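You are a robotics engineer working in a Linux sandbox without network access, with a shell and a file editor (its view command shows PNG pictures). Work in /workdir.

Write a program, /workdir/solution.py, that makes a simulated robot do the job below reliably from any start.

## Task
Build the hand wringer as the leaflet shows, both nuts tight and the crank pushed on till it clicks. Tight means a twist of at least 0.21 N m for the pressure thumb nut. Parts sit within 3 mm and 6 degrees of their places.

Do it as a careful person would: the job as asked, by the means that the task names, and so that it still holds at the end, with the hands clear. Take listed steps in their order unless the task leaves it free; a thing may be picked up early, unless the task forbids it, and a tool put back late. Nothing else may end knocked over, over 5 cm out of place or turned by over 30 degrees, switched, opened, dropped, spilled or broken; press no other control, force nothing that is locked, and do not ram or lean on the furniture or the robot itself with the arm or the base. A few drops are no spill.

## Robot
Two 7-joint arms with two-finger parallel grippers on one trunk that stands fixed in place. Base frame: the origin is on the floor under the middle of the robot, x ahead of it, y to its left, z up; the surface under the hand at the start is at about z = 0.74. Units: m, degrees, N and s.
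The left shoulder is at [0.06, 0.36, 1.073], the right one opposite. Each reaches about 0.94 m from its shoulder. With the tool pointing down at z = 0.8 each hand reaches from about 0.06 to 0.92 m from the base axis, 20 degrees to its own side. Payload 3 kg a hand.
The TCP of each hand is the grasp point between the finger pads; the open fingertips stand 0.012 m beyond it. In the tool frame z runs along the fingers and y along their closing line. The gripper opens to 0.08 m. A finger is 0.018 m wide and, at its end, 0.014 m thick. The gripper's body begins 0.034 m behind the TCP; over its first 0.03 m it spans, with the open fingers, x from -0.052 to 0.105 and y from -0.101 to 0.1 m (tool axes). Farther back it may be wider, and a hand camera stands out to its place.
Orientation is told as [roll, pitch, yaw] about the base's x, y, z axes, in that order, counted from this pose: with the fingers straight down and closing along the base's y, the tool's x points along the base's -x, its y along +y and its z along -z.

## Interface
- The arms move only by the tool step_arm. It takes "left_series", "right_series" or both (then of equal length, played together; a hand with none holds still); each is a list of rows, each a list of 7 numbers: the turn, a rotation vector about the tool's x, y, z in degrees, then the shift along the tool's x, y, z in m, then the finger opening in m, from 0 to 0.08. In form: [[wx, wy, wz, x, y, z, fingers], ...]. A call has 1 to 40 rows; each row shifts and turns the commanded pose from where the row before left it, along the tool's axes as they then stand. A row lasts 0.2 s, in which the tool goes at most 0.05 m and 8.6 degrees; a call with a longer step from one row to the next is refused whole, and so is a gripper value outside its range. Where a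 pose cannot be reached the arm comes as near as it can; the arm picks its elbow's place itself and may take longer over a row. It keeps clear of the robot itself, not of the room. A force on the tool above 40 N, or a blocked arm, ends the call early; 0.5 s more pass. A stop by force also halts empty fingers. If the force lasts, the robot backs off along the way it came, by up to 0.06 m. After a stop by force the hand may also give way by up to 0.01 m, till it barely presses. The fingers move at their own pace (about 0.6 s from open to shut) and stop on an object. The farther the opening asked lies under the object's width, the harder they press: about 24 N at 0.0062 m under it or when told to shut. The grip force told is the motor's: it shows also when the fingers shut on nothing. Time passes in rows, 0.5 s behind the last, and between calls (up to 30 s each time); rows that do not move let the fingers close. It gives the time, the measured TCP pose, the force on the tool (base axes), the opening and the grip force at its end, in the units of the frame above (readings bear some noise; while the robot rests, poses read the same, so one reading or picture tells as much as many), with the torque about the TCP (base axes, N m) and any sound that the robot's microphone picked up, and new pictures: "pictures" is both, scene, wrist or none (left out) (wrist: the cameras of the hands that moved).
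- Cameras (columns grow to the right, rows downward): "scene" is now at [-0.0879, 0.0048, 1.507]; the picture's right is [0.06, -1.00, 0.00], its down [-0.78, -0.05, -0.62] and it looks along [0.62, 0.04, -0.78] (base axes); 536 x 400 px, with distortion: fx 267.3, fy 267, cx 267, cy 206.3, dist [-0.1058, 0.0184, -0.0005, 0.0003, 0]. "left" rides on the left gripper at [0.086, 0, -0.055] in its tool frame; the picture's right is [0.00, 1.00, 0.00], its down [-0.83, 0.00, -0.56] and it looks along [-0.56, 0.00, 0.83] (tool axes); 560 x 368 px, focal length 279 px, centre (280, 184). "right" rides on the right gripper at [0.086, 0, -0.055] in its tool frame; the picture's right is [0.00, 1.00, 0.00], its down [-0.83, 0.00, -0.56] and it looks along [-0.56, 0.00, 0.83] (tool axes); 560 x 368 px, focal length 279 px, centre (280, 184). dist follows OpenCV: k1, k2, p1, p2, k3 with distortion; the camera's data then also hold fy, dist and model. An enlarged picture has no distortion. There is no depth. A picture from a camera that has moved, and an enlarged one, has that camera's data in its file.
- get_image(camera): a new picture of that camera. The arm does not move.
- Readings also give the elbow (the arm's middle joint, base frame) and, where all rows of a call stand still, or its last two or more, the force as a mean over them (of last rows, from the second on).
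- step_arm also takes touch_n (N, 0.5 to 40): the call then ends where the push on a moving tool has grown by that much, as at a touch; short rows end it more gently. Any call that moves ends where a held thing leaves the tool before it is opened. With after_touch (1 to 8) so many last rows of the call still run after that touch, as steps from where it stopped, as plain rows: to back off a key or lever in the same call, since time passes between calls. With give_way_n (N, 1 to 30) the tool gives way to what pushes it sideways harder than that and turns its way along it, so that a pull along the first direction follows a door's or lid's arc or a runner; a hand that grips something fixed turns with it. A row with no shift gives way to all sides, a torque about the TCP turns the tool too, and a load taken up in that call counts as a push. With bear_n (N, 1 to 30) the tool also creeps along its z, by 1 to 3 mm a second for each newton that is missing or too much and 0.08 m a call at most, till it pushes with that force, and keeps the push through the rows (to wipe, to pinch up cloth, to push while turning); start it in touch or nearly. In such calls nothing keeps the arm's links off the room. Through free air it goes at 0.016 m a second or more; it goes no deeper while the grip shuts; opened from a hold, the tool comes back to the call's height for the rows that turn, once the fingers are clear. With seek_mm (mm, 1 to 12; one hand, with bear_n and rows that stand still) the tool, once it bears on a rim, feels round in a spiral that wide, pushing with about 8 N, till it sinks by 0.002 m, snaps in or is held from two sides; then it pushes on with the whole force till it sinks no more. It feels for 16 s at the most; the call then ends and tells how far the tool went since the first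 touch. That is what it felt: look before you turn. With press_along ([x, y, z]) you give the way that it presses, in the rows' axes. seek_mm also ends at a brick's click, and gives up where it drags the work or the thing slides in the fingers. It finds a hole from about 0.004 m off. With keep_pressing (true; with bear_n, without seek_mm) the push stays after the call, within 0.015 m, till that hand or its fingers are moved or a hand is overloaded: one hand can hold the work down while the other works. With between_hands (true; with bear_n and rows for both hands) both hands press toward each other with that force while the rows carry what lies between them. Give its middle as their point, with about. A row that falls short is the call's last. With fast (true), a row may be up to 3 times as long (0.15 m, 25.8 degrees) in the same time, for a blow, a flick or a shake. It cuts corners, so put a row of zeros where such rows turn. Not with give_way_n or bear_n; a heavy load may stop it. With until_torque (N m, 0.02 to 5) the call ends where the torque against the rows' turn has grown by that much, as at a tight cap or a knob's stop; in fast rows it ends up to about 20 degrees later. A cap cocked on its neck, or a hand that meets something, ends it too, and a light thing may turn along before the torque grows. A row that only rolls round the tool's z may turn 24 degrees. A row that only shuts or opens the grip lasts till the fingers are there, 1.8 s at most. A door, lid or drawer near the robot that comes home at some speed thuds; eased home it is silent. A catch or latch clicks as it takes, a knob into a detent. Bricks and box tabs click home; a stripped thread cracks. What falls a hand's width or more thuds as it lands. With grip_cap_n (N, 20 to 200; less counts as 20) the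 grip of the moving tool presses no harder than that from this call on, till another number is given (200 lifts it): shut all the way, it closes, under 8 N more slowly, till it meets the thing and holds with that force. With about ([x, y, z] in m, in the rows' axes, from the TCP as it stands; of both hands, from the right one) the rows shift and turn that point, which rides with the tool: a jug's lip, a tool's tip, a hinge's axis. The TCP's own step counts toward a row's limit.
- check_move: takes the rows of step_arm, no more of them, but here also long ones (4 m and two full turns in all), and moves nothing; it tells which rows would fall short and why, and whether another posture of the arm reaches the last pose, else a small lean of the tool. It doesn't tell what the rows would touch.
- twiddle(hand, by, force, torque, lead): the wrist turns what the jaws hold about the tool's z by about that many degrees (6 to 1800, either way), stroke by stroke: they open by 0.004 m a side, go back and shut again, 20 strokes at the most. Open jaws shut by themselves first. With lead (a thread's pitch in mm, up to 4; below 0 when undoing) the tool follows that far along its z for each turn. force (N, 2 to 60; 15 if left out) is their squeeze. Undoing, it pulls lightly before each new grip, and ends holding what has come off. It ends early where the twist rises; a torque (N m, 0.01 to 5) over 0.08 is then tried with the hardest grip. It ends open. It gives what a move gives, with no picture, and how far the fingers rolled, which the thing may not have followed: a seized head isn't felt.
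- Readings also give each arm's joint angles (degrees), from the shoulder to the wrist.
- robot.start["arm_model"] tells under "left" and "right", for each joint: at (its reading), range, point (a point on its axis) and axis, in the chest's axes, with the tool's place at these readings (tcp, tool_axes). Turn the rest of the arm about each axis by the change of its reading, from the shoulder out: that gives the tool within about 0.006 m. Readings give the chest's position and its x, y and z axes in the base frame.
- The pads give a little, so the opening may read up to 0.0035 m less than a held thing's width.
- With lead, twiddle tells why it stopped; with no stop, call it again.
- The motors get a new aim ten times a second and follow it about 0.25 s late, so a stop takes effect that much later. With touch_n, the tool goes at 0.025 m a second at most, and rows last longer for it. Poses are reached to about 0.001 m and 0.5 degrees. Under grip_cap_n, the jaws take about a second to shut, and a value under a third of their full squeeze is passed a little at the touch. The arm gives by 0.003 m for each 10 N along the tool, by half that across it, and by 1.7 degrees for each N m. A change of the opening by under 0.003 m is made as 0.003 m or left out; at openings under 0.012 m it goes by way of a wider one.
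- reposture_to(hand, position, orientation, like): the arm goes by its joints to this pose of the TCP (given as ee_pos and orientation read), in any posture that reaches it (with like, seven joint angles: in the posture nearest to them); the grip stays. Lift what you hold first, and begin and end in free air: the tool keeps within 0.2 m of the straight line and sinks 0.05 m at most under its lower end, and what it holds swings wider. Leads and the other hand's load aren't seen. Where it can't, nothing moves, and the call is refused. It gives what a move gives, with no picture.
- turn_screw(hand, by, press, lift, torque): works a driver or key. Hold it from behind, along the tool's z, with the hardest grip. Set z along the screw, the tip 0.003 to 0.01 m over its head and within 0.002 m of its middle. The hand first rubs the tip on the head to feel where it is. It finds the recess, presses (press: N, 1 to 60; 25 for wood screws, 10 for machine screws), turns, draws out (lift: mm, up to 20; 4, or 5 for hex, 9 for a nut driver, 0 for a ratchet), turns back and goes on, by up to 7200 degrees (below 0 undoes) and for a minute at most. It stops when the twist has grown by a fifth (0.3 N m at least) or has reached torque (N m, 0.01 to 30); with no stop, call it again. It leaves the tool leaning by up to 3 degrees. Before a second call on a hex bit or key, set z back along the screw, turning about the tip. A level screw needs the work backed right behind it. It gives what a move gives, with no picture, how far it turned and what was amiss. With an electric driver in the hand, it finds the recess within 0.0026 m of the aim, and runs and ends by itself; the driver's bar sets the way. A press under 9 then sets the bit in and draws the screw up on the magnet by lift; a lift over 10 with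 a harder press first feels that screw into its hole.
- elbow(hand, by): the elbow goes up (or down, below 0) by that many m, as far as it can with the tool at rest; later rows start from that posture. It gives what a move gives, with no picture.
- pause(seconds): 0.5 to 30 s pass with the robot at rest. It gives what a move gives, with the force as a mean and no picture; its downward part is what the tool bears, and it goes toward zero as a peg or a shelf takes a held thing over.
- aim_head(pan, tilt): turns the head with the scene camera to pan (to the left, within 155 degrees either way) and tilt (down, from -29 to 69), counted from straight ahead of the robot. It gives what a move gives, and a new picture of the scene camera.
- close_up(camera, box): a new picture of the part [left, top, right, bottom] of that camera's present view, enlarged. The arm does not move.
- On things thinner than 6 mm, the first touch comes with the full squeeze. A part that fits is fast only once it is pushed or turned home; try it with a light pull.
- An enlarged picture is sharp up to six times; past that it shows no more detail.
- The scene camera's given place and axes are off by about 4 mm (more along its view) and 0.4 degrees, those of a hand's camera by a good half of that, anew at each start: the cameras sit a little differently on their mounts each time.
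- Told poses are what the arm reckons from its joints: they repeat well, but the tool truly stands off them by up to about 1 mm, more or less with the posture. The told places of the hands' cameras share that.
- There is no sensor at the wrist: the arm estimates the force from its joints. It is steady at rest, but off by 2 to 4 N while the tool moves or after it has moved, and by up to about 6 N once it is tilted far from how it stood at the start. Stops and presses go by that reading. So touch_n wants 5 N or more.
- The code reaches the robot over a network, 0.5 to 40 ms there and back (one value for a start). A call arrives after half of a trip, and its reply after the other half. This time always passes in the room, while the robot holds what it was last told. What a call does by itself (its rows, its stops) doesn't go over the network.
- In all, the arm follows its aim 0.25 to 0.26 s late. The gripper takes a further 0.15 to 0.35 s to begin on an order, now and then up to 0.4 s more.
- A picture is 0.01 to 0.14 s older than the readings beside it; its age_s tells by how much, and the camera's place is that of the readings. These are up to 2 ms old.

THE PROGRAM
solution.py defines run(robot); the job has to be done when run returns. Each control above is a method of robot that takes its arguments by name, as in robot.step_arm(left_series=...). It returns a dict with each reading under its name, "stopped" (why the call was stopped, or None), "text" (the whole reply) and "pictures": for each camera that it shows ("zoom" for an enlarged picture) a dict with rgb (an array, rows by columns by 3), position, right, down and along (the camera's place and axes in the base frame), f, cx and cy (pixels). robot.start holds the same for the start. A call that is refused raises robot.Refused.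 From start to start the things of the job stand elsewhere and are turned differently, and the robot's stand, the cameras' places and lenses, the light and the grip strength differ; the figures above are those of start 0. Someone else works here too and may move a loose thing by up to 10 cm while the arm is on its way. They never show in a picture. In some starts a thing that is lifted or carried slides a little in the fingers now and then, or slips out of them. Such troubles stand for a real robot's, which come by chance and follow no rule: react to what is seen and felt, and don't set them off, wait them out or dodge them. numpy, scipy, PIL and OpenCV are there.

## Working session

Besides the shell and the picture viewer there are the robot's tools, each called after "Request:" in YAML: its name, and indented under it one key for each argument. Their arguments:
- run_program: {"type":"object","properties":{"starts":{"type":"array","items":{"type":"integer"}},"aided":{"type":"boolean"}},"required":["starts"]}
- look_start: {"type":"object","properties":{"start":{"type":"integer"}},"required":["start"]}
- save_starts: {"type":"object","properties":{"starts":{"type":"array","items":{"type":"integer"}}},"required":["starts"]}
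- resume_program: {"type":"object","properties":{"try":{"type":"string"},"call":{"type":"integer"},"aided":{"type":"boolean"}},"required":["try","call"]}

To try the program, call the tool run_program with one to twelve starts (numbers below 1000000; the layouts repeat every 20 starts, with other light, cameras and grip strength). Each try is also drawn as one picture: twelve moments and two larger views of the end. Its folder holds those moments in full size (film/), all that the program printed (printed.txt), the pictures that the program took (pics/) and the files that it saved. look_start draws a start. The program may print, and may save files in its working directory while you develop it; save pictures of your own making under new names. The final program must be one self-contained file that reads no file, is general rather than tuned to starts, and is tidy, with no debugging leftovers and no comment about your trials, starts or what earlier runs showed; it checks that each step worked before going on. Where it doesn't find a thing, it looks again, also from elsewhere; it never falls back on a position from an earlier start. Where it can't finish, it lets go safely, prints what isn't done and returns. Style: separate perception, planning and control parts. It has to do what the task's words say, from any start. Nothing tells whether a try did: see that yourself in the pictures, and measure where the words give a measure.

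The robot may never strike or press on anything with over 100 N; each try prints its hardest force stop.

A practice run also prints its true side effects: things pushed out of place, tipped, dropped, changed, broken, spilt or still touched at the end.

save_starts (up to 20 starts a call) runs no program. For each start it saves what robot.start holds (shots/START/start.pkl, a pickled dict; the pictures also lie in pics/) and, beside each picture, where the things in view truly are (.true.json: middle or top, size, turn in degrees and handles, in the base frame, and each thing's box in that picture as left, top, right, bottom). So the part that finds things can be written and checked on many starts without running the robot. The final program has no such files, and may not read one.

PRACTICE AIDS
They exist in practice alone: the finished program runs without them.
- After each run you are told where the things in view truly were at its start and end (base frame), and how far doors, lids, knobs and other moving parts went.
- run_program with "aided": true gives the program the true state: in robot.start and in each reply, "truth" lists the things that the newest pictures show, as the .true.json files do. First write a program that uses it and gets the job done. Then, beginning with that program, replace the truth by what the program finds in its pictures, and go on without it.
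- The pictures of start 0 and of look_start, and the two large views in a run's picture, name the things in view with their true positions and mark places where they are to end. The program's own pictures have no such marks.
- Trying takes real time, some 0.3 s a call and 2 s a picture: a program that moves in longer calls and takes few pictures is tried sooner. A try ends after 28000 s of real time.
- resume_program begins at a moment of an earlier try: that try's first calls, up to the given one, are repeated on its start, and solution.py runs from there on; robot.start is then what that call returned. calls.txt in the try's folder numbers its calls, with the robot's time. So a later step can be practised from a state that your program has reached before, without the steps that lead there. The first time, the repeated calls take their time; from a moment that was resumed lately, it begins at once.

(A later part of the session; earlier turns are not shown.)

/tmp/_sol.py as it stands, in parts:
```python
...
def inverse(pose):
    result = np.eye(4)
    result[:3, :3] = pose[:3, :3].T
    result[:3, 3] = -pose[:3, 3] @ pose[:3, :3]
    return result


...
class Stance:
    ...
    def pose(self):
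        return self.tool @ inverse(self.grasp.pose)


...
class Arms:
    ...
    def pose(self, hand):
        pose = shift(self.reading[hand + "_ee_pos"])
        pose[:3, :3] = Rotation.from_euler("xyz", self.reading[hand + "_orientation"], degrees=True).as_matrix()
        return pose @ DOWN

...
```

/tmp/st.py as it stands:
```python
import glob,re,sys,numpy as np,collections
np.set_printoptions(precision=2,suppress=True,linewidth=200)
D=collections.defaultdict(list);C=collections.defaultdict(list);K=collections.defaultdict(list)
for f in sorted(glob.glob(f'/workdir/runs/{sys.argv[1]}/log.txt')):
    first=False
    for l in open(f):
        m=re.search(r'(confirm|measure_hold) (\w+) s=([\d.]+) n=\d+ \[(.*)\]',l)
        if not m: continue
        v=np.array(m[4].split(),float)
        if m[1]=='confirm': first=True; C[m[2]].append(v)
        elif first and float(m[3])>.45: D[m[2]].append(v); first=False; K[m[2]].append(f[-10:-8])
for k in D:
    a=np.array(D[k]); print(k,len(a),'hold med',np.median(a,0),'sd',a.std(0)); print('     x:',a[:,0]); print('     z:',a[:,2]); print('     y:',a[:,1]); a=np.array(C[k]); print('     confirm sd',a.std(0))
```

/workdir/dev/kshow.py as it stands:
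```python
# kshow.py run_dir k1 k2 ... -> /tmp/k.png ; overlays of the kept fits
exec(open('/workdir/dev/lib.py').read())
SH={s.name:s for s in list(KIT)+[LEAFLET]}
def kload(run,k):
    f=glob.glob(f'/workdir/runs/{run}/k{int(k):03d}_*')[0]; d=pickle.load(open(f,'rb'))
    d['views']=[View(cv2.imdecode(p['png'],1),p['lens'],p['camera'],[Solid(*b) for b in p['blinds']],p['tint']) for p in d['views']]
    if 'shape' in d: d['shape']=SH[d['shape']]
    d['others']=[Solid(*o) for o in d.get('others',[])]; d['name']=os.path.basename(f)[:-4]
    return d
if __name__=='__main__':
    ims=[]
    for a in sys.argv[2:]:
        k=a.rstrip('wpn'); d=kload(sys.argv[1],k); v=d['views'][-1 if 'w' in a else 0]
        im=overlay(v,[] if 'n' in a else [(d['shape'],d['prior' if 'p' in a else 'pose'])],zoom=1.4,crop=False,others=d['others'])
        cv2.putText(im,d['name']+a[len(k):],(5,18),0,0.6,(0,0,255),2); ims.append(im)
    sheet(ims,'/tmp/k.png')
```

```bash
cd /workdir; grep -E "(measure_hold|SEATED) (redro|dritr)" runs/013_start4{0,1,4}/log.txt | cut -c1-150 | sed 's/runs.013_start//;s/.log.txt//' | head -40; python - <<'EOF'
import json,glob
fs=sorted(glob.glob('/workdir/runs/013_start40/pics/*.json'))
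for f in fs[30:36]: print(f[-20:],open(f).read()[:260])
EOF
```

```text
40:[127 t150 c21]   k034 measure_hold dritr s=0.91 n=102 [ 0.11  0.04  3.39 -0.11  0.2   0.25]
40:[130 t154 c21]   k035 measure_hold dritr s=0.87 n=101 [ 0.19 -0.24  0.31  0.03 -0.22 -0.01]
40:[133 t157 c21]   k037 measure_hold dritr s=0.92 n=102 [-0.06  0.08 -0.42  0.02 -0.06 -0.07]
40:[143 t167 c22]   k040 SEATED dritr s=0.81 [-0.41  0.42  1.19 -0.08 -0.16 -0.51]
40:[250 t295 c30]   k070 measure_hold redro s=0.76 n=156 [ 0.13  0.71 -0.71  0.02  0.   -0.08]
40:[253 t299 c30]   k071 measure_hold redro s=0.78 n=156 [-0.05  0.15  0.03  0.03  0.17 -0.1 ]
40:[256 t302 c30]   k073 measure_hold redro s=0.75 n=156 [ 0.24  0.22  0.03 -0.02  0.03  0.06]
40:[265 t312 c31]   k076 SEATED redro s=0.84 [ 1.65  0.11  4.62  0.   -0.78  0.05]
40:[280 t326 c32]   k079 measure_hold redro s=0.60 n=153 [ 0.79  0.7  -2.29  0.02  0.45 -0.09]
40:[283 t328 c32]   k080 measure_hold redro s=0.76 n=156 [-0.14  0.12  2.65 -0.12 -0.07  0.44]
40:[286 t330 c32]   k082 measure_hold redro s=0.74 n=156 [ 0.11  0.15  0.03  0.   -0.11 -0.  ]
40:[295 t340 c33]   k085 SEATED redro s=0.81 [ 0.55 -0.47  1.6  -0.    0.12  0.21]
41:[147 t169 c24]   k042 measure_hold dritr s=0.90 n=103 [ 0.28  1.2   0.37 -0.05 -0.13 -0.27]
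41:[150 t173 c24]   k043 measure_hold dritr s=0.79 n=103 [ 0.3   0.39  0.49  0.02 -0.45  0.35]
41:[153 t177 c25]   k045 measure_hold dritr s=0.93 n=104 [ 0.45 -0.16 -0.77  0.19  0.51 -0.16]
41:[163 t188 c26]   k048 SEATED dritr s=0.83 [ 0.91  0.13  0.43  0.35 -0.06 -0.05]
41:[453 t579 c39]   k109 measure_hold redro s=0.54 n=148 [-0.8   0.58  4.23 -0.12  2.01  0.52]
41:[456 t583 c40]   k110 measure_hold redro s=0.81 n=131 [ 0.16  0.98 -3.88  0.1  -2.01 -0.38]
41:[459 t586 c40]   k112 measure_hold redro s=0.82 n=129 [ 0.3   0.12  0.18 -0.02 -0.03  0.06]
41:[468 t596 c41]   k115 SEATED redro s=0.85 [ 0.34 -0.29  1.86  0.    0.31  0.23]
44:[183 t234 c63]   k038 measure_hold dritr s=0.86 n=108 [ 0.5   0.61  3.94 -0.08  0.17 -0.11]
44:[186 t240 c63]   k039 measure_hold dritr s=0.85 n=98 [-0.66 -0.16 -3.48  0.08 -0.69 -0.12]
44:[189 t244 c63]   k041 measure_hold dritr s=0.97 n=95 [-0.03 -0.13 -1.36  0.02 -0.25  0.18]
44:[199 t258 c64]   k044 SEATED dritr s=0.89 [ 0.25  0.02  0.57  0.06  0.14 -0.29]
44:[305 t389 c71]   k074 measure_hold redro s=0.55 n=159 [-0.55  0.37  5.17 -0.04  1.11  0.18]
44:[308 t393 c71]   k075 measure_hold redro s=0.51 n=159 [-0.8  -0.03  1.17 -0.04  0.65  0.16]
44:[311 t396 c71]   k077 measure_hold redro s=0.50 n=161 [-0.06 -0.08  0.34 -0.02  0.14  0.09]
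44:[320 t406 c72]   k080 SEATED redro s=0.78 [-0.04 -0.67  1.83 -0.   -0.02 -0.13]
0/pics/045_zoom.json {"position": [0.439, -0.0443, 1.0429], "right": [-0.8653, 0.5011, -0.0041], "down": [0.4075, 0.7083, 0.5765], "along": [0.2917, 0.4972, -0.8171], "f": 348.2, "cx": 282.5, "cy": 228.3, "age_s": 0.018}
/pics/048_right.json {"position": [0.5715, 0.0454, 1.0808], "right": [-0.6367, -0.7711, -0.0033], "down": [-0.7453, 0.6143, 0.2592], "along": [-0.1978, 0.1675, -0.9658], "f": 279.1, "cx": 280.0, "cy": 184.0, "age_s": 0.024}
0/pics/049_zoom.json {"position": [0.5715, 0.0454, 1.0807], "right": [-0.6367, -0.7711, -0.0033], "down": [-0.7453, 0.6143, 0.2592], "along": [-0.1978, 0.1675, -0.9658], "f": 351.2, "cx": 249.2, "cy": 168.9, "age_s": 0.021}
/pics/053_right.json {"position": [0.3712, 0.1436, 1.0411], "right": [0.344, 0.9389, 0.0029], "down": [0.7682, -0.2832, 0.5743], "along": [0.54, -0.1953, -0.8187], "f": 279.1, "cx": 280.0, "cy": 184.0, "age_s": 0.037}
0/pics/054_zoom.json {"position": [0.3712, 0.1436, 1.0411], "right": [0.344, 0.9389, 0.0029], "down": [0.7682, -0.2832, 0.5743], "along": [0.54, -0.1954, -0.8187], "f": 360.4, "cx": 284.5, "cy": 214.3, "age_s": 0.034}
0/pics/059_left.json {"position": [0.6525, 0.4476, 0.9193], "right": [0.0006, 1.0, 0.0025], "down": [0.8458, -0.0018, 0.5336], "along": [0.5336, 0.0017, -0.8458], "f": 279.1, "cx": 280.0, "cy": 184.0, "age_s": 0.033}
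```

```bash
cd /workdir; python dev/kshow.py 013_start44 38 41 74 77 80 80n
```

```text
(no output)
```

View /tmp/k.png

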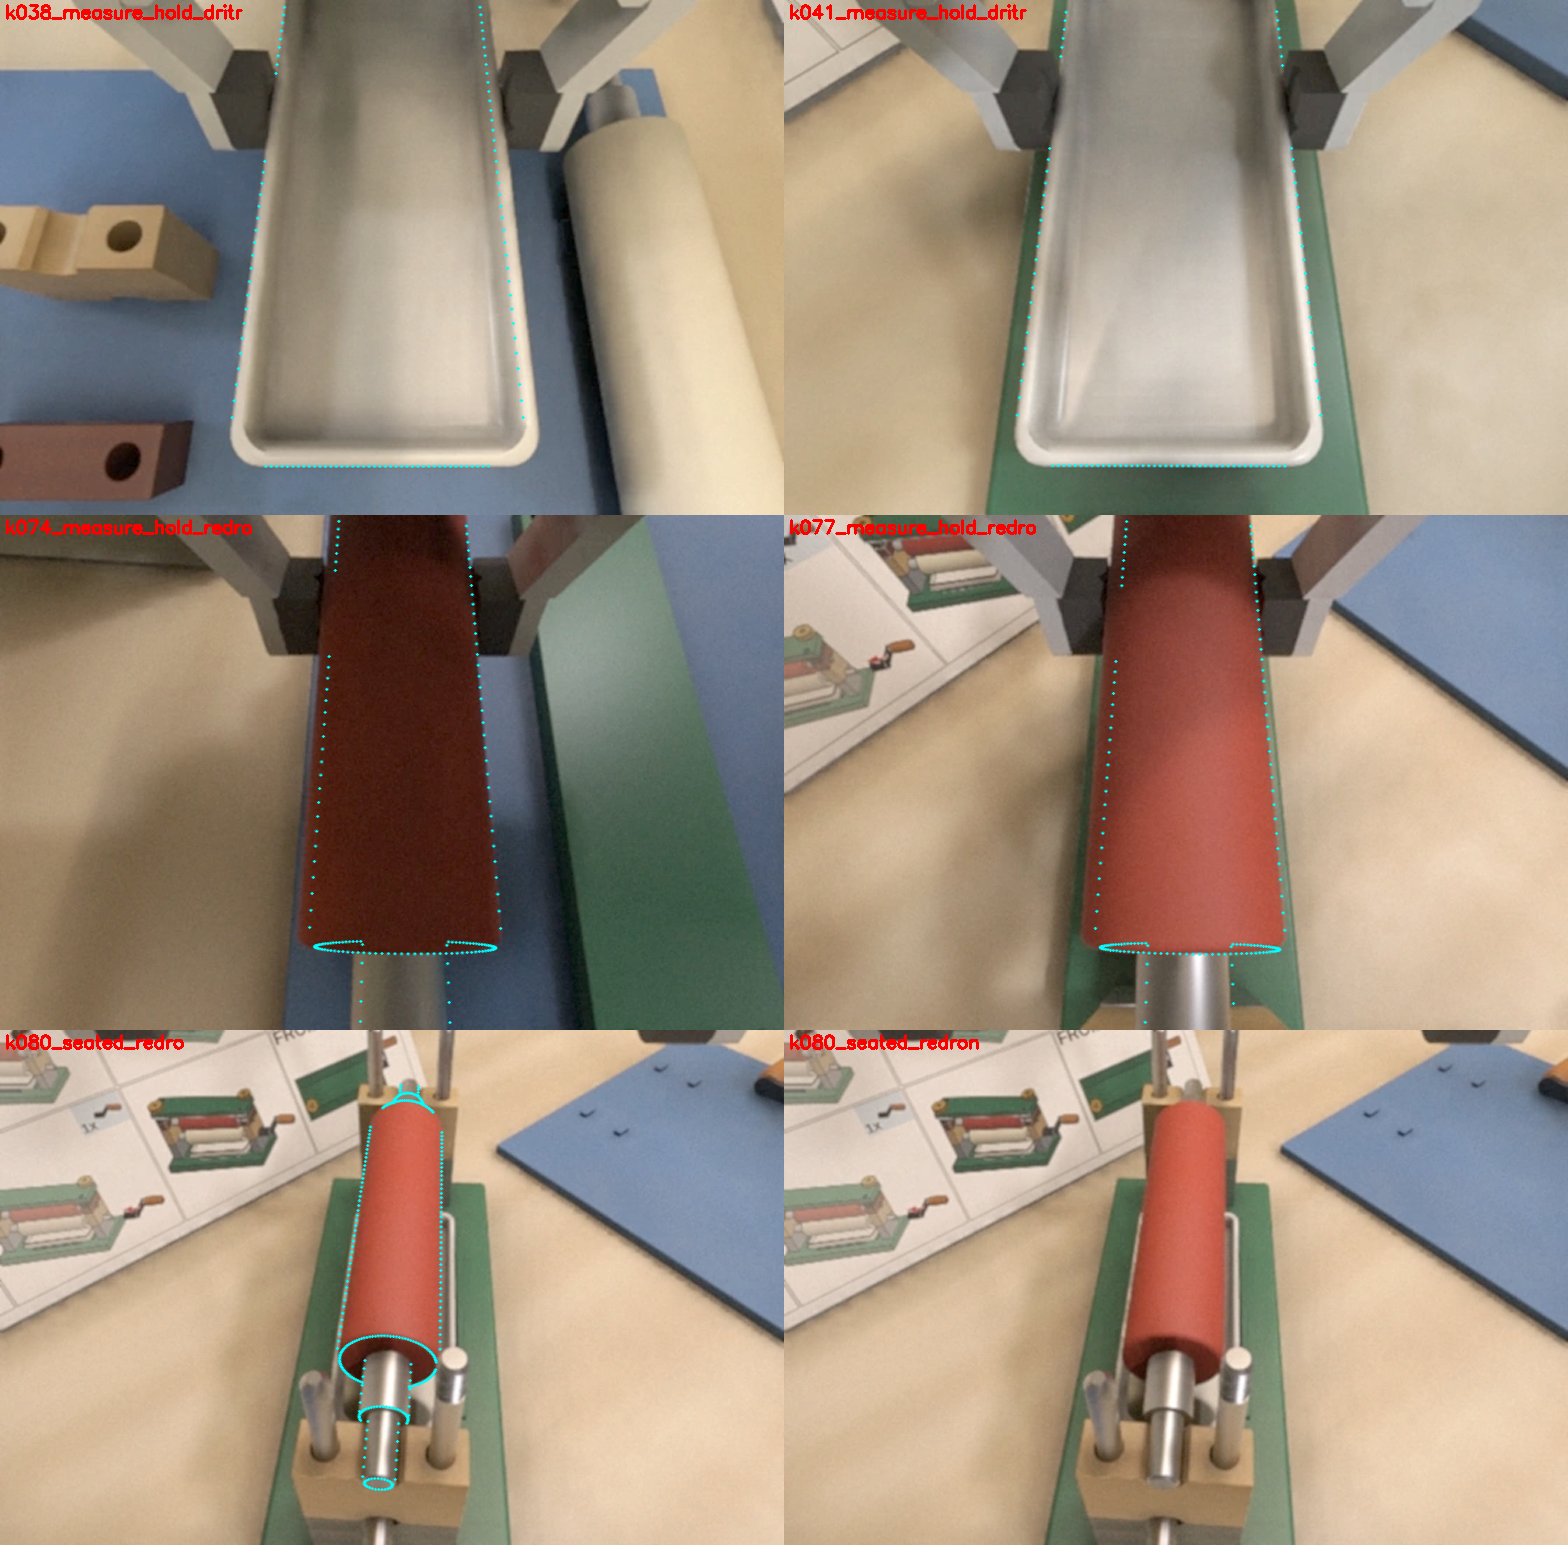

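```bash
cd /workdir; awk -F'[][ ]' '$2>=492 && $2<=505' runs/013_start40/log.txt | cut -c1-170; for s in 42 44 45 46 47; do echo == $s; grep -E "TROUBLE|WAY|STOP|TEXT|cannot" runs/013_start$s/log.txt | sed 's/^\[\([0-9]*\) [^]]*\]/\1/' | cut -c1-170 | awk '{k=$0; sub(/^[0-9]+/,"",k); gsub(/[-0-9. ]+/," ",k); if(c[k]++<2) print}' | tail -14; done
```

```text
[494 t572 c52]   k151 measure_hold rubbu s=0.84 n=142 [ 0.42 -0.26 -0.26  0.06  0.09  0.08]
[494 t572 c52]   k152 find_bed bedbe s=0.81 n=259 [-0.51 -0.74 -0.05 -0.04 -0.04  0.04]
[496 t576 c52]   creep TOUCH [-0.11  0.76 23.72 -4.4  14.2   0.13] F [-0.7  0.   0.5] w 0.017
[499 t578 c52]   k153 measure_hold rubbu s=0.62 n=139 [ -1.21  -0.31   2.05  -0.1  -18.72   0.28]
[499 t578 c52]   k154 find_bed bedbe s=0.85 n=259 [-0.18  0.2   0.2  -0.03 -0.04  0.17]
[502 t581 c52]   k155 measure_hold rubbu s=0.81 n=144 [ 1.54  0.13 -2.74  0.1  -6.87 -0.24]
[502 t581 c53]   k156 find_bed bedbe s=0.80 n=238 [ 0.1  -0.22  0.21 -0.   -0.04 -0.03]
[503 t583 c53]   STOP stopped in row 9 (right hand): the force on the tool passed its limit at 40 N (the readings are from after the stop); the commanded pose is now the 
[503 t583 c53] TROUBLE in advance : the right arm was stopped: stopped in row 9 (right hand): the force on the tool passed its limit at 40 N (the readings are from after 
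[503 t583 c53] recover rubbu
[505 t588 c53]   TEXT right hand out of reach, approached as far as the arm can: row 14 (row 14: the arm would meet the other arm; short by 0.009 m and 2.0 degrees)
== 42
54 WAY lowbl end 1.0 direct left pick [0.53 0.27 0.78] yaw -113 lean 0 open 0.038 w 0.018 cost 0.4 end [0.59 0.05 0.8 ] yaw -96 lean 0 open 0.038 cost 0.4
85 WAY lowbl end -1.0 direct right pick [ 0.82 -0.1   0.78] yaw -29 lean 20 open 0.038 w 0.018 cost 1.4 end [0.79 0.02 0.8 ] yaw 84 lean 20 open 0.038 cost 2.0
117 WAY dritr end 0.0 direct right pick [ 0.74 -0.23  0.77] yaw 90 lean 15 open 0.076 w 0.056 cost 0.8 end [0.68 0.04 0.78] yaw 174 lean 15 open 0.076 cost 1.1
120 TROUBLE in advance : the drip tray is no longer under the hand
124 TROUBLE in choose_way : no grasp takes the drip tray to its place
128 TROUBLE in choose_way : no grasp takes the drip tray to its place
== 44
356 WAY topbl end -1.0 direct right pick [ 0.45 -0.26  0.77] yaw 0 lean 0 open 0.038 w 0.018 cost 0.2 end [ 0.64 -0.02  0.85] yaw 47 lean 0 open 0.030 cost 0.3
386 WAY rubbu end -1.0 direct right pick [ 0.45 -0.32  0.76] yaw 0 lean 0 open 0.038 w 0.018 cost 0.3 end [ 0.64 -0.02  0.87] yaw 47 lean 0 open 0.030 cost 0.5
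428 TROUBLE in advance : the rubber buffer does not go into its place
441 WAY rubbu end 1.0 direct left pick [0.4  0.12 0.75] yaw 9 lean 0 open 0.038 w 0.018 cost 0.6 end [0.5  0.12 0.87] yaw -133 lean 0 open 0.030 cost 0.4
484 TROUBLE in advance : the rubber buffer does not go into its place
496 WAY rubbu end -1.0 direct right pick [ 0.45 -0.31  0.76] yaw 1 lean 0 open 0.038 w 0.018 cost 0.3 end [ 0.64 -0.02  0.87] yaw 47 lean 0 open 0.030 cost 0.5
506 TROUBLE in advance : the right arm fell short
527 TROUBLE in advance : the right arm fell short
645 WAY rubbu end 1.0 direct left pick [0.4  0.12 0.75] yaw 9 lean 0 open 0.038 w 0.018 cost 0.6 end [0.49 0.12 0.87] yaw -133 lean 0 open 0.038 cost 0.4
656 TROUBLE in advance : the left arm fell short
744 TROUBLE in advance : the left arm fell short
792   STOP stopped in row 21 (left hand): the held thing left the tool; the commanded pose is now the measured one
792   TEXT heard: thud
792 TROUBLE in lay_down : the rubber buffer left the fingers
== 45
45   cannot follow right [0.59 0.17 0.99]
46   cannot follow right [0.55 0.18 1.04]
56 WAY lowbl end 1.0 direct left pick [0.48 0.33 0.79] yaw -0 lean 0 open 0.038 w 0.018 cost 0.2 end [0.56 0.14 0.8 ] yaw -76 lean 0 open 0.038 cost 0.2
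87 WAY lowbl end -1.0 RELAY right pick [ 0.55 -0.02  0.76] yaw 76 lean 0 open 0.074 w 0.054 cost 0.8 end [0.65 0.03 0.76] yaw 36 lean 0 open 0.074 cost 0.8
109 WAY lowbl end -1.0 direct left pick [0.65 0.03 0.76] yaw 36 lean 40 open 0.074 w 0.054 cost 2.5 end [0.74 0.18 0.79] yaw 14 lean 50 open 0.074 cost 2.6
153 TROUBLE in advance : the lower bearing block does not go into its place
209 TROUBLE in advance : the lower bearing block does not go into its place
324   STOP stopped in row 6 (left hand): the held thing left the tool; the commanded pose is now the measured one
324   TEXT heard: thud
324 TROUBLE in lay_down : the lower bearing block left the fingers
422 TROUBLE in advance : the left arm fell short
446 TROUBLE in advance : the left arm fell short
538   STOP stopped in row 3 (left hand): the held thing left the tool; the commanded pose is now the measured one
538 TROUBLE in advance : the lower bearing block left the fingers
== 46
54 WAY lowbl end 1.0 direct right pick [ 0.49 -0.36  0.78] yaw 38 lean 8 open 0.038 w 0.018 cost 1.5 end [0.58 0.05 0.8 ] yaw 89 lean 5 open 0.038 cost 0.5
101 TROUBLE in advance : the lower bearing block is not where it was seen
129 WAY lowbl end -1.0 direct left pick [0.62 0.48 0.78] yaw 60 lean 6 open 0.038 w 0.018 cost 0.8 end [0.77 0.04 0.8 ] yaw -91 lean 10 open 0.038 cost 0.8
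142 TROUBLE in advance : the lower bearing block does not show between the fingers
153 WAY lowbl end -1.0 direct left pick [0.62 0.48 0.78] yaw 60 lean 6 open 0.038 w 0.018 cost 0.8 end [0.77 0.04 0.8 ] yaw -91 lean 10 open 0.038 cost 0.8
169 TROUBLE in advance : the lower bearing block does not show between the fingers
179 TROUBLE in advance : a rubber buffer was taken for a lower bearing block
206 TROUBLE in advance : the lower bearing block is not where it was seen
294 TROUBLE in advance : a rubber buffer was taken for a lower bearing block
349 TROUBLE in advance : no camera gets a view of the lower bearing block
349 TROUBLE in advance : no camera gets a view of the lower bearing block
== 47
56 WAY lowbl end -1.0 RELAY left pick [0.34 0.46 0.76] yaw -4 lean 5 open 0.074 w 0.054 cost 1.9 end [0.38 0.16 0.76] yaw -72 lean 5 open 0.074 cost 0.8
59 TROUBLE in advance : the lower bearing block is no longer under the hand
65 WAY lowbl end -1.0 direct left pick [ 0.39 -0.21  0.79] yaw -184 lean 0 open 0.038 w 0.018 cost 0.6 end [0.48 0.11 0.8 ] yaw 11 lean 0 open 0.038 cost 0.6
102 WAY lowbl end 1.0 RELAY left pick [0.34 0.51 0.76] yaw -3 lean 5 open 0.074 w 0.054 cost 1.7 end [0.38 0.16 0.76] yaw -72 lean 5 open 0.074 cost 0.8
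123 WAY lowbl end 1.0 direct right pick [0.37 0.17 0.76] yaw 108 lean 40 open 0.074 w 0.054 cost 2.2 end [ 0.51 -0.09  0.79] yaw 101 lean 50 open 0.074 cost 2.4
167 TROUBLE in advance : the lower bearing block does not go into its place
179 WAY lowbl end 1.0 direct right pick [0.37 0.17 0.76] yaw 108 lean 40 open 0.074 w 0.054 cost 2.2 end [ 0.52 -0.09  0.79] yaw 101 lean 50 open 0.074 cost 2.4
223 TROUBLE in advance : the lower bearing block does not go into its place
414   STOP stopped in row 4 (right hand): the held thing left the tool; the commanded pose is now the measured one
414 TROUBLE in advance : the lower bearing block left the fingers
460   STOP stopped in row 6 (left hand): the force on the tool passed its limit at 40 N (the readings are from after the stop); the commanded pose is now the measured one
460 TROUBLE in lay_down : the left arm was stopped: stopped in row 6 (left hand): the force on the tool passed its limit at 40 N (the readings are from after the stop); t
484 TROUBLE in advance : the right arm fell short
507 TROUBLE in advance : the right arm fell short
```

```bash
cd /workdir; awk -F'[][ ]' '$2>=109 && $2<=140' runs/013_start45/log.txt | cut -c1-150; awk -F'[][ ]' '$2>=123 && $2<=150' runs/013_start47/log.txt | cut -c1-150;  awk -F'[][ ]' '$2>=496 && $2<=510' runs/013_start44/log.txt | cut -c1-150; sed -n 504,507p runs/013_start44/calls.txt | cut -c1-200
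```

```text
[109 t137 c24] WAY lowbl end -1.0 direct left pick [0.65 0.03 0.76] yaw 36 lean 40 open 0.074 w 0.054 cost 2.5 end [0.74 0.18 0.79] yaw 14 lean 50 ope
[113 t144 c24]   k027 confirm lowbl s=0.80 n=241 [ 0.45  0.25 -0.87  0.37 -0.57 -0.03]
[115 t147 c24]   creep free [ 0.63 -0.51  0.92 -0.22 -0.04  0.02] F [1.3 0.1 1.9] w 0.074
[119 t151 c24]   k028 measure_hold lowbl s=0.90 n=207 [-1.13  0.5   1.01 -0.24 -3.49 -0.02]
[123 t158 c25]   k029 measure_hold lowbl s=0.80 n=214 [ 1.23 -0.86 -2.32 -0.14  4.18 -0.05]
[123 t158 c25]   k030 find_bed bedbe s=0.86 n=138 [-0.11 -0.89 -0.18 -0.    0.01 -0.4 ]
[126 t160 c25]   k031 measure_hold lowbl s=0.84 n=208 [-2.27  0.38  1.07 -0.36 -4.2  -0.39]
[126 t160 c25]   k032 find_bed bedbe s=0.90 n=136 [ 0.04  0.04 -0.43 -0.    0.03  0.04]
[128 t164 c25]   creep TOUCH [ 0.44  0.14 22.45  0.17 -0.12  0.25] F [-1.1  0.3  3.5] w 0.0536
[131 t166 c25]   k033 measure_hold lowbl s=0.85 n=209 [ 0.46  0.1  -0.39  0.06  0.07  0.09]
[131 t166 c25]   k034 find_bed bedbe s=0.87 n=143 [ 0.04 -0.25 -0.05  0.    0.01 -0.02]
[134 t168 c26]   k035 measure_hold lowbl s=0.86 n=211 [ 0.36  0.19  0.11  0.01 -0.07 -0.05]
[134 t168 c26]   k036 find_bed bedbe s=0.87 n=149 [-0.13  0.09 -0.22  0.    0.02  0.06]
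[136 t171 c26]   creep TOUCH [ 0.56 -0.32 21.92  0.05 -0.03  0.16] F [-0.1  0.8  2.8] w 0.0536
[139 t173 c26]   k037 measure_hold lowbl s=0.85 n=210 [-0.23 -0.06  0.03  0.06  0.04  0.08]
[139 t173 c26]   k038 find_bed bedbe s=0.85 n=142 [ 0.01 -0.19 -0.17 -0.    0.02  0.05]
[123 t156 c32] WAY lowbl end 1.0 direct right pick [0.37 0.17 0.76] yaw 108 lean 40 open 0.074 w 0.054 cost 2.2 end [ 0.51 -0.09  0.79] yaw 101 lean 5
[127 t162 c32]   k030 confirm lowbl s=0.93 n=243 [ 0.02 -0.22 -1.44  0.64  0.28 -0.01]
[129 t166 c32]   creep free [-0.79  0.48  0.4   0.16  0.   -0.18] F [ 2.3 -0.4  2.3] w 0.0738
[133 t169 c32]   k031 measure_hold lowbl s=0.90 n=210 [-0.42 -0.57  0.61  0.09 -2.03 -0.07]
[137 t176 c32]   k032 measure_hold lowbl s=0.75 n=209 [-1.26  0.31 -1.12  0.1  -0.15 -0.09]
[137 t176 c32]   k033 find_bed bedbe s=0.83 n=461 [ 0.06 -0.1   0.54  0.1  -0.09  0.44]
[140 t178 c33]   k034 measure_hold lowbl s=0.77 n=225 [ 0.07 -0.38  0.12 -0.15  0.03 -0.02]
[140 t178 c33]   k035 find_bed bedbe s=0.81 n=455 [ 0.01 -0.14  0.48  0.11 -0.06 -0.01]
[142 t181 c33]   creep TOUCH [ 0.62 -0.34 22.15  0.45  0.   -0.03] F [-4.1 -1.7  3.8] w 0.0536
[145 t183 c33]   k036 measure_hold lowbl s=0.80 n=208 [-0.65  0.26  0.08 -0.49  0.   -0.36]
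[145 t183 c33]   k037 find_bed bedbe s=0.83 n=462 [ 0.2   0.04  0.63  0.1  -0.08 -0.01]
[148 t185 c33]   k038 measure_hold lowbl s=0.73 n=225 [ 0.57 -0.22 -0.37  0.29  0.06  0.21]
[148 t185 c33]   k039 find_bed bedbe s=0.82 n=456 [-0.13 -0.1   0.72  0.07 -0.08  0.02]
[150 t188 c33]   creep TOUCH [ 0.11 -0.84 22.01  0.29 -0.34  0.34] F [-2.6  0.8  2.3] w 0.0536
[496 t628 c90] WAY rubbu end -1.0 direct right pick [ 0.45 -0.31  0.76] yaw 1 lean 0 open 0.038 w 0.018 cost 0.3 end [ 0.64 -0.02  0.87] yaw 47 lean 0
[499 t631 c90]   k138 confirm rubbu s=0.87 n=183 [ 0.11 -0.04 -0.21  0.02  0.04 -0.01]
[501 t634 c90]   creep free [ 0.2  -0.49 -0.48 -0.02  0.11  0.15] F [-0.7  0.7 -0.4] w 0.0376
[505 t638 c90]   k139 measure_hold rubbu s=0.81 n=140 [-2.23 -0.52  0.58 -0.01 -1.26  0.42]
[506 t641 c90] TROUBLE in advance : the right arm fell short
[506 t641 c90] recover rubbu
[510 t650 c90]   creep TOUCH [-0.86 -1.18  0.7   0.18  0.16  0.13] F [-2.2  0.8 -0.9] w 0.017
504 637.5 s step_arm
505 637.5 s close_up
506 641.3 s step_arm
507 642.5 s step_arm
```

```bash
cd /workdir; python dev/kshow.py 013_start45 31 32w; cp /tmp/k.png /tmp/k1.png;  python dev/kshow.py 013_start47 34 35w; python - <<'EOF'
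import cv2,numpy as np
cv2.imwrite('/tmp/k.png',np.vstack([cv2.imread('/tmp/k1.png'),cv2.imread('/tmp/k.png')]))
EOF
ls runs/013_start44/; 
```

```text
calls.txt
film
film.png
k001_find_bed_bedbe.pkl
k002_find_bed_bedbe.pkl
k003_find_bed_bedbe.pkl
k004_hand_eye_bedbe.pkl
k005_hand_eye_bedbe.pkl
k006_hand_eye_bedbe.pkl
k007_find_bed_bedbe.pkl
k008_find_bed_bedbe.pkl
k009_find_bed_bedbe.pkl
k010_hand_eye_bedbe.pkl
k011_hand_eye_bedbe.pkl
k012_hand_eye_bedbe.pkl
k013_survey.pkl
k014_recognise_lowbl.pkl
k015_confirm_lowbl.pkl
k016_measure_hold_lowbl.pkl
k017_measure_hold_lowbl.pkl
k018_find_bed_bedbe.pkl
k019_measure_hold_lowbl.pkl
k020_find_bed_bedbe.pkl
k021_find_bed_bedbe.pkl
k022_seated_lowbl.pkl
k023_recognise_lowbl.pkl
k024_survey.pkl
k025_recognise_lowbl.pkl
k026_survey.pkl
k027_recognise_lowbl.pkl
k028_confirm_lowbl.pkl
k029_measure_hold_lowbl.pkl
k030_measure_hold_lowbl.pkl
k031_find_bed_bedbe.pkl
k032_measure_hold_lowbl.pkl
k033_find_bed_bedbe.pkl
k034_find_bed_bedbe.pkl
k035_seated_lowbl.pkl
k036_recognise_dritr.pkl
k037_confirm_dritr.pkl
k038_measure_hold_dritr.pkl
k039_measure_hold_dritr.pkl
k040_find_bed_bedbe.pkl
k041_measure_hold_dritr.pkl
k042_find_bed_bedbe.pkl
k043_find_bed_bedbe.pkl
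k044_seated_dritr.pkl
k045_recognise_crero.pkl
k046_confirm_crero.pkl
k047_measure_hold_crero.pkl
k048_measure_hold_crero.pkl
k049_find_bed_bedbe.pkl
k050_measure_hold_crero.pkl
k051_find_bed_bedbe.pkl
k052_find_bed_bedbe.pkl
k053_seated_crero.pkl
k054_recognise_midbl.pkl
k055_confirm_midbl.pkl
k056_measure_hold_midbl.pkl
k057_measure_hold_midbl.pkl
k058_find_bed_bedbe.pkl
k059_measure_hold_midbl.pkl
k060_find_bed_bedbe.pkl
k061_find_bed_bedbe.pkl
k062_seated_midbl.pkl
k063_recognise_midbl.pkl
k064_confirm_midbl.pkl
k065_measure_hold_midbl.pkl
k066_measure_hold_midbl.pkl
k067_find_bed_bedbe.pkl
k068_measure_hold_midbl.pkl
k069_find_bed_bedbe.pkl
k070_find_bed_bedbe.pkl
k071_seated_midbl.pkl
k072_recognise_redro.pkl
k073_confirm_redro.pkl
k074_measure_hold_redro.pkl
k075_measure_hold_redro.pkl
k076_find_bed_bedbe.pkl
k077_measure_hold_redro.pkl
k078_find_bed_bedbe.pkl
k079_find_bed_bedbe.pkl
k080_seated_redro.pkl
k081_recognise_topbl.pkl
k082_confirm_topbl.pkl
k083_measure_hold_topbl.pkl
k084_measure_hold_topbl.pkl
k085_find_bed_bedbe.pkl
k086_measure_hold_topbl.pkl
k087_find_bed_bedbe.pkl
k088_find_bed_bedbe.pkl
k089_seated_topbl.pkl
k090_recognise_topbl.pkl
k091_confirm_topbl.pkl
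k092_measure_hold_topbl.pkl
k093_measure_hold_topbl.pkl
k094_find_bed_bedbe.pkl
k095_measure_hold_topbl.pkl
k096_find_bed_bedbe.pkl
k097_find_bed_bedbe.pkl
k098_seated_topbl.pkl
k099_recognise_rubbu.pkl
k100_confirm_rubbu.pkl
k101_measure_hold_rubbu.pkl
k102_measure_hold_rubbu.pkl
k103_find_bed_bedbe.pkl
k104_measure_hold_rubbu.pkl
k105_find_bed_bedbe.pkl
k106_measure_hold_rubbu.pkl
k107_find_bed_bedbe.pkl
k108_measure_hold_rubbu.pkl
k109_find_bed_bedbe.pkl
k110_measure_hold_rubbu.pkl
k111_find_bed_bedbe.pkl
k112_measure_hold_rubbu.pkl
k113_find_bed_bedbe.pkl
k114_measure_hold_rubbu.pkl
k115_find_bed_bedbe.pkl
k116_measure_hold_rubbu.pkl
k117_find_bed_bedbe.pkl
k118_recognise_rubbu.pkl
k119_confirm_rubbu.pkl
k120_measure_hold_rubbu.pkl
k121_measure_hold_rubbu.pkl
k122_find_bed_bedbe.pkl
k123_measure_hold_rubbu.pkl
k124_find_bed_bedbe.pkl
k125_measure_hold_rubbu.pkl
k126_find_bed_bedbe.pkl
k127_measure_hold_rubbu.pkl
k128_find_bed_bedbe.pkl
k129_measure_hold_rubbu.pkl
k130_find_bed_bedbe.pkl
k131_measure_hold_rubbu.pkl
k132_find_bed_bedbe.pkl
k133_measure_hold_rubbu.pkl
k134_find_bed_bedbe.pkl
k135_measure_hold_rubbu.pkl
k136_find_bed_bedbe.pkl
k137_recognise_rubbu.pkl
k138_confirm_rubbu.pkl
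k139_measure_hold_rubbu.pkl
k140_recognise_rubbu.pkl
k141_confirm_rubbu.pkl
k142_measure_hold_rubbu.pkl
k143_recognise_rubbu.pkl
k144_confirm_rubbu.pkl
k145_measure_hold_rubbu.pkl
k146_recognise_rubbu.pkl
k147_confirm_rubbu.pkl
k148_measure_hold_rubbu.pkl
k149_recognise_rubbu.pkl
k150_confirm_rubbu.pkl
k151_measure_hold_rubbu.pkl
k152_recognise_rubbu.pkl
k153_confirm_rubbu.pkl
k154_measure_hold_rubbu.pkl
k155_recognise_rubbu.pkl
k156_confirm_rubbu.pkl
k157_measure_hold_rubbu.pkl
k158_recognise_rubbu.pkl
k159_confirm_rubbu.pkl
k160_measure_hold_rubbu.pkl
k161_recognise_rubbu.pkl
k162_confirm_rubbu.pkl
k163_measure_hold_rubbu.pkl
k164_recognise_rubbu.pkl
k165_confirm_rubbu.pkl
k166_measure_hold_rubbu.pkl
k167_recognise_rubbu.pkl
k168_confirm_rubbu.pkl
k169_measure_hold_rubbu.pkl
k170_recognise_rubbu.pkl
k171_confirm_rubbu.pkl
k172_measure_hold_rubbu.pkl
k173_recognise_rubbu.pkl
k174_confirm_rubbu.pkl
k175_measure_hold_rubbu.pkl
k176_recognise_rubbu.pkl
k177_confirm_rubbu.pkl
k178_measure_hold_rubbu.pkl
log.txt
pics
printed.txt
solution.py
state0048.pkl
state0080.pkl
state0085.pkl
state0112.pkl
state0166.pkl
state0199.pkl
state0228.pkl
state0259.pkl
state0290.pkl
state0320.pkl
state0350.pkl
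state0380.pkl
state0434.pkl
state0490.pkl
state0512.pkl
state0533.pkl
state0554.pkl
state0575.pkl
state0596.pkl
state0617.pkl
state0638.pkl
state0662.pkl
state0684.pkl
state0705.pkl
state0726.pkl
state0750.pkl
state0773.pkl
```

View /tmp/k.png

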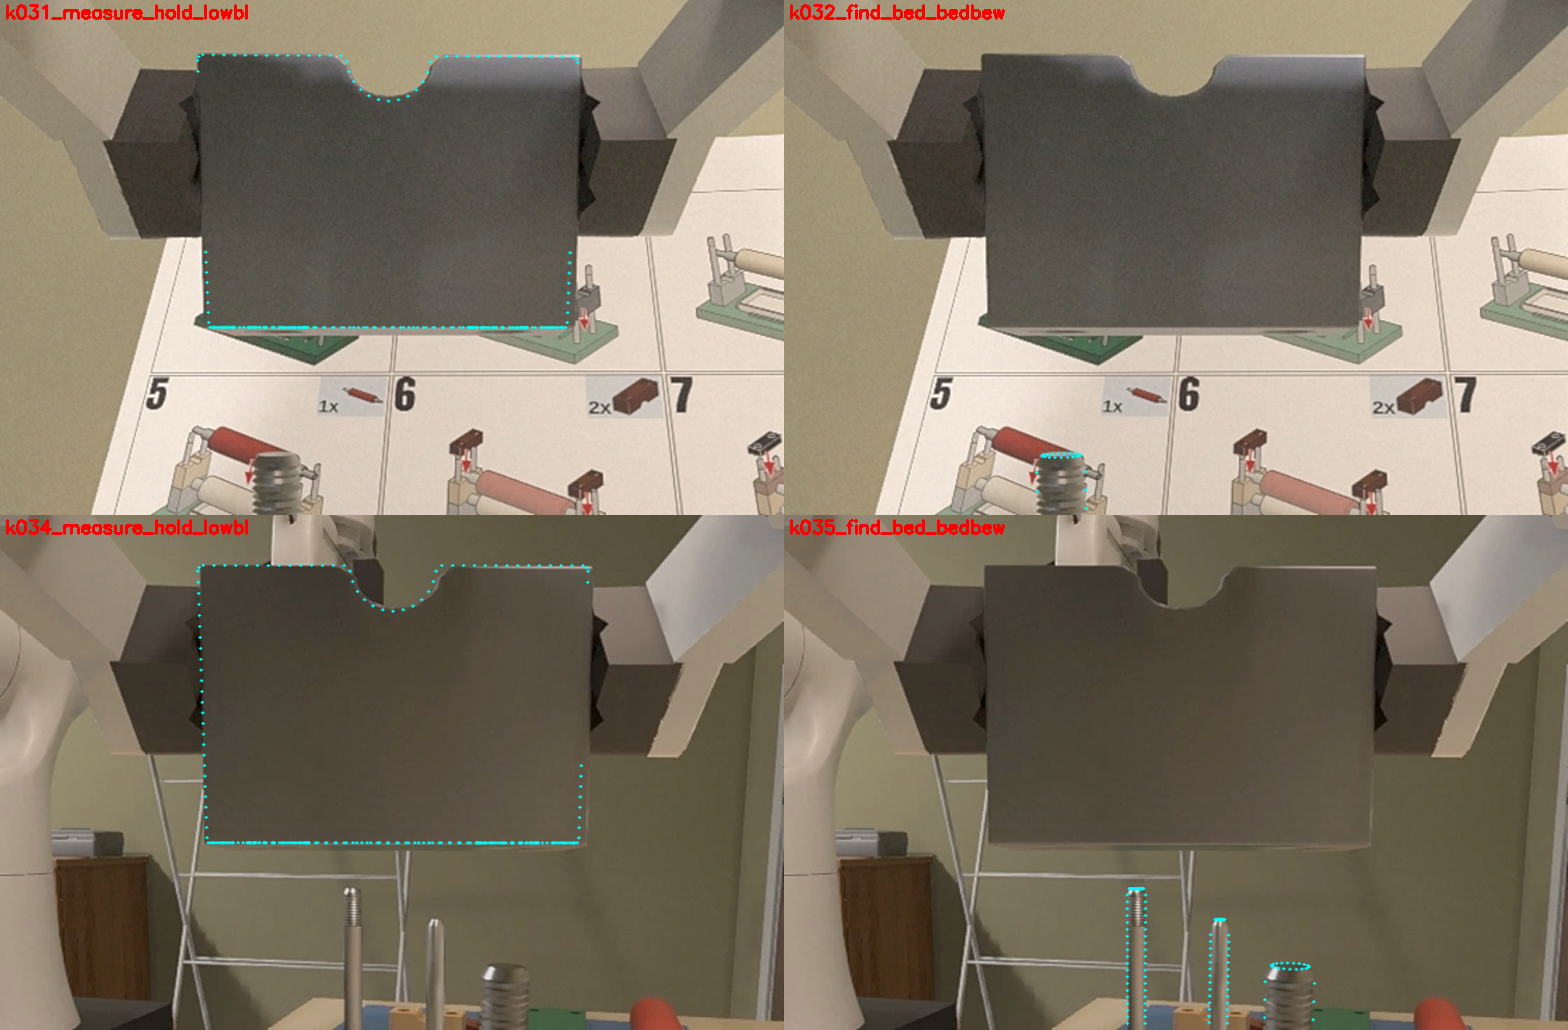

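```bash
cd /workdir; awk -F'[][ ]' '$2>=117 && $2<=128' runs/013_start42/log.txt | cut -c1-170; grep -E "recognise|stock" runs/013_start46/log.txt | cut -c1-200 | head -16
```

```text
[117 t149 c27] WAY dritr end 0.0 direct right pick [ 0.74 -0.23  0.77] yaw 90 lean 15 open 0.076 w 0.056 cost 0.8 end [0.68 0.04 0.78] yaw 174 lean 15 open 0.076 cost 1.1
[120 t152 c27]   k033 confirm dritr s=0.03 n=210 [ 1.07 -0.3  -0.02 -0.    0.    0.02]
[120 t152 c27] TROUBLE in advance : the drip tray is no longer under the hand
[120 t152 c27] recover None
[124 t154 c27]   k034 recognise dritr -> dritr q=1.02 [ 758.71 -252.03  754.14] d [ 23.46 -16.68  -2.38   1.21   2.71   0.88] LEAN
[124 t154 c27] TROUBLE in choose_way : no grasp takes the drip tray to its place
[124 t154 c27] recover None
[128 t157 c28]   k035 recognise dritr -> dritr q=1.28 [ 759.9  -252.58  756.09] d [ 1.2  -0.55  1.94 -1.27 -2.69 -0.34] flat
[128 t157 c28] TROUBLE in choose_way : no grasp takes the drip tray to its place
[128 t157 c28] recover None
[48 t45 c23] k013 stock dritr:1.28 rubbu:1.24 thunu:1.21 rubbu:1.21 topba:1.20 midbl:1.20 topbl:1.20 topbl:1.16 cracr:1.15 thunu:1.13 midbl:1.12 crero:1.10 lowbl:1.08 lowbl:0.98 redro:0.98 missing []
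[53 t69 c28]   k014 recognise lowbl -> lowbl q=0.97 [ 491.99 -356.21  764.  ] d [ 0.11  1.19 -2.01 -0.3  -0.07 -0.18] LEAN
[101 t129 c32]   k031 recognise lowbl -> rubbu q=0.58 [ 418.33 -271.03  750.29] d [-15.88 -16.9  -16.71 -72.93  60.18  63.07] LEAN
[123 t140 c40] k032 stock thunu:1.21 rubbu:1.20 rubbu:1.20 topba:1.19 thunu:1.16 dritr:1.16 topbl:1.15 midbl:1.15 topbl:1.15 midbl:1.14 redro:1.05 crero:1.05 cracr:1.00 lowbl:0.99 missing []
[128 t153 c45]   k033 recognise lowbl -> lowbl q=0.95 [620.86 477.79 763.53] d [ 2.52 -0.18 -3.5  -0.69  0.8   0.22] LEAN
[152 t190 c48]   k037 recognise lowbl -> lowbl q=0.96 [620.89 477.91 763.58] d [ 0.02 -0.15 -0.56 -0.61  0.38  0.05] LEAN
[179 t228 c52]   k043 recognise lowbl -> rubbu q=0.91 [621.95 479.34 773.91] d [ 0.37  1.4  -6.05 -0.58 -3.34  1.85] LEAN
[201 t240 c60] k044 stock rubbu:0.91 dritr:1.24 rubbu:1.22 thunu:1.21 topbl:1.20 thunu:1.18 topbl:1.16 midbl:1.14 midbl:1.13 cracr:1.12 redro:1.07 crero:1.02 topba:1.01 lowbl:0.81 missing []
[206 t255 c61]   k045 recognise lowbl -> rubbu q=0.45 [ 750.06 -660.13  758.01] d [-15.91  15.61  -9.99  61.37 -65.75   7.35] flat
[228 t266 c71] k046 stock rubbu:0.91 dritr:1.28 rubbu:1.24 thunu:1.21 topba:1.20 midbl:1.20 topbl:1.19 cracr:1.17 topbl:1.16 thunu:1.14 midbl:1.12 crero:1.11 redro:0.98 lowbl:0.78 missing []
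[234 t282 c72]   k047 recognise lowbl -> lowbl q=0.69 [431.57 -54.77 764.75] d [-3.59  7.8  -2.25 87.64  0.07  0.32] flat
[239 t292 c74]   k048 recognise lowbl -> rubbu q=0.70 [435.27  14.14 766.96] d [ 3.83 17.5   7.96 72.41 64.04 63.88] flat
[261 t303 c84] k049 stock rubbu:0.91 thunu:1.21 rubbu:1.20 topba:1.18 topbl:1.15 thunu:1.15 dritr:1.15 midbl:1.14 midbl:1.14 topbl:1.14 cracr:1.11 redro:1.06 crero:1.06 lowbl:0.68 missing []
[266 t318 c85]   k050 recognise lowbl -> lowbl q=0.38 [ 665.19 -641.1   760.  ] d [ 19.62 -18.34  -9.74  15.59 -29.07  22.36] LEAN
[288 t331 c99] k051 stock rubbu:0.91 dritr:1.22 rubbu:1.21 thunu:1.20 topbl:1.20 thunu:1.18 topbl:1.16 midbl:1.16 midbl:1.14 cracr:1.13 crero:1.02 topba:1.00 redro:0.90 lowbl:0.70 missing []
[294 t349 c100]   k052 recognise lowbl -> rubbu q=1.23 [505.04  75.28 745.66] d [  0.04  -5.5  -15.23   5.92  -3.31   0.22] flat
```

```bash
cd /workdir
python dev/kshow.py 013_start46 31 43 37; cp /tmp/k.png /tmp/k1.png;  python dev/kshow.py 013_start42 35; python - <<'EOF'
import cv2,numpy as np
a=cv2.imread('/tmp/k1.png'); b=cv2.imread('/tmp/k.png'); a[-b.shape[0]:,-b.shape[1]:]=b
cv2.imwrite('/tmp/k.png',a)
EOF
```

```text
(no output)
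```

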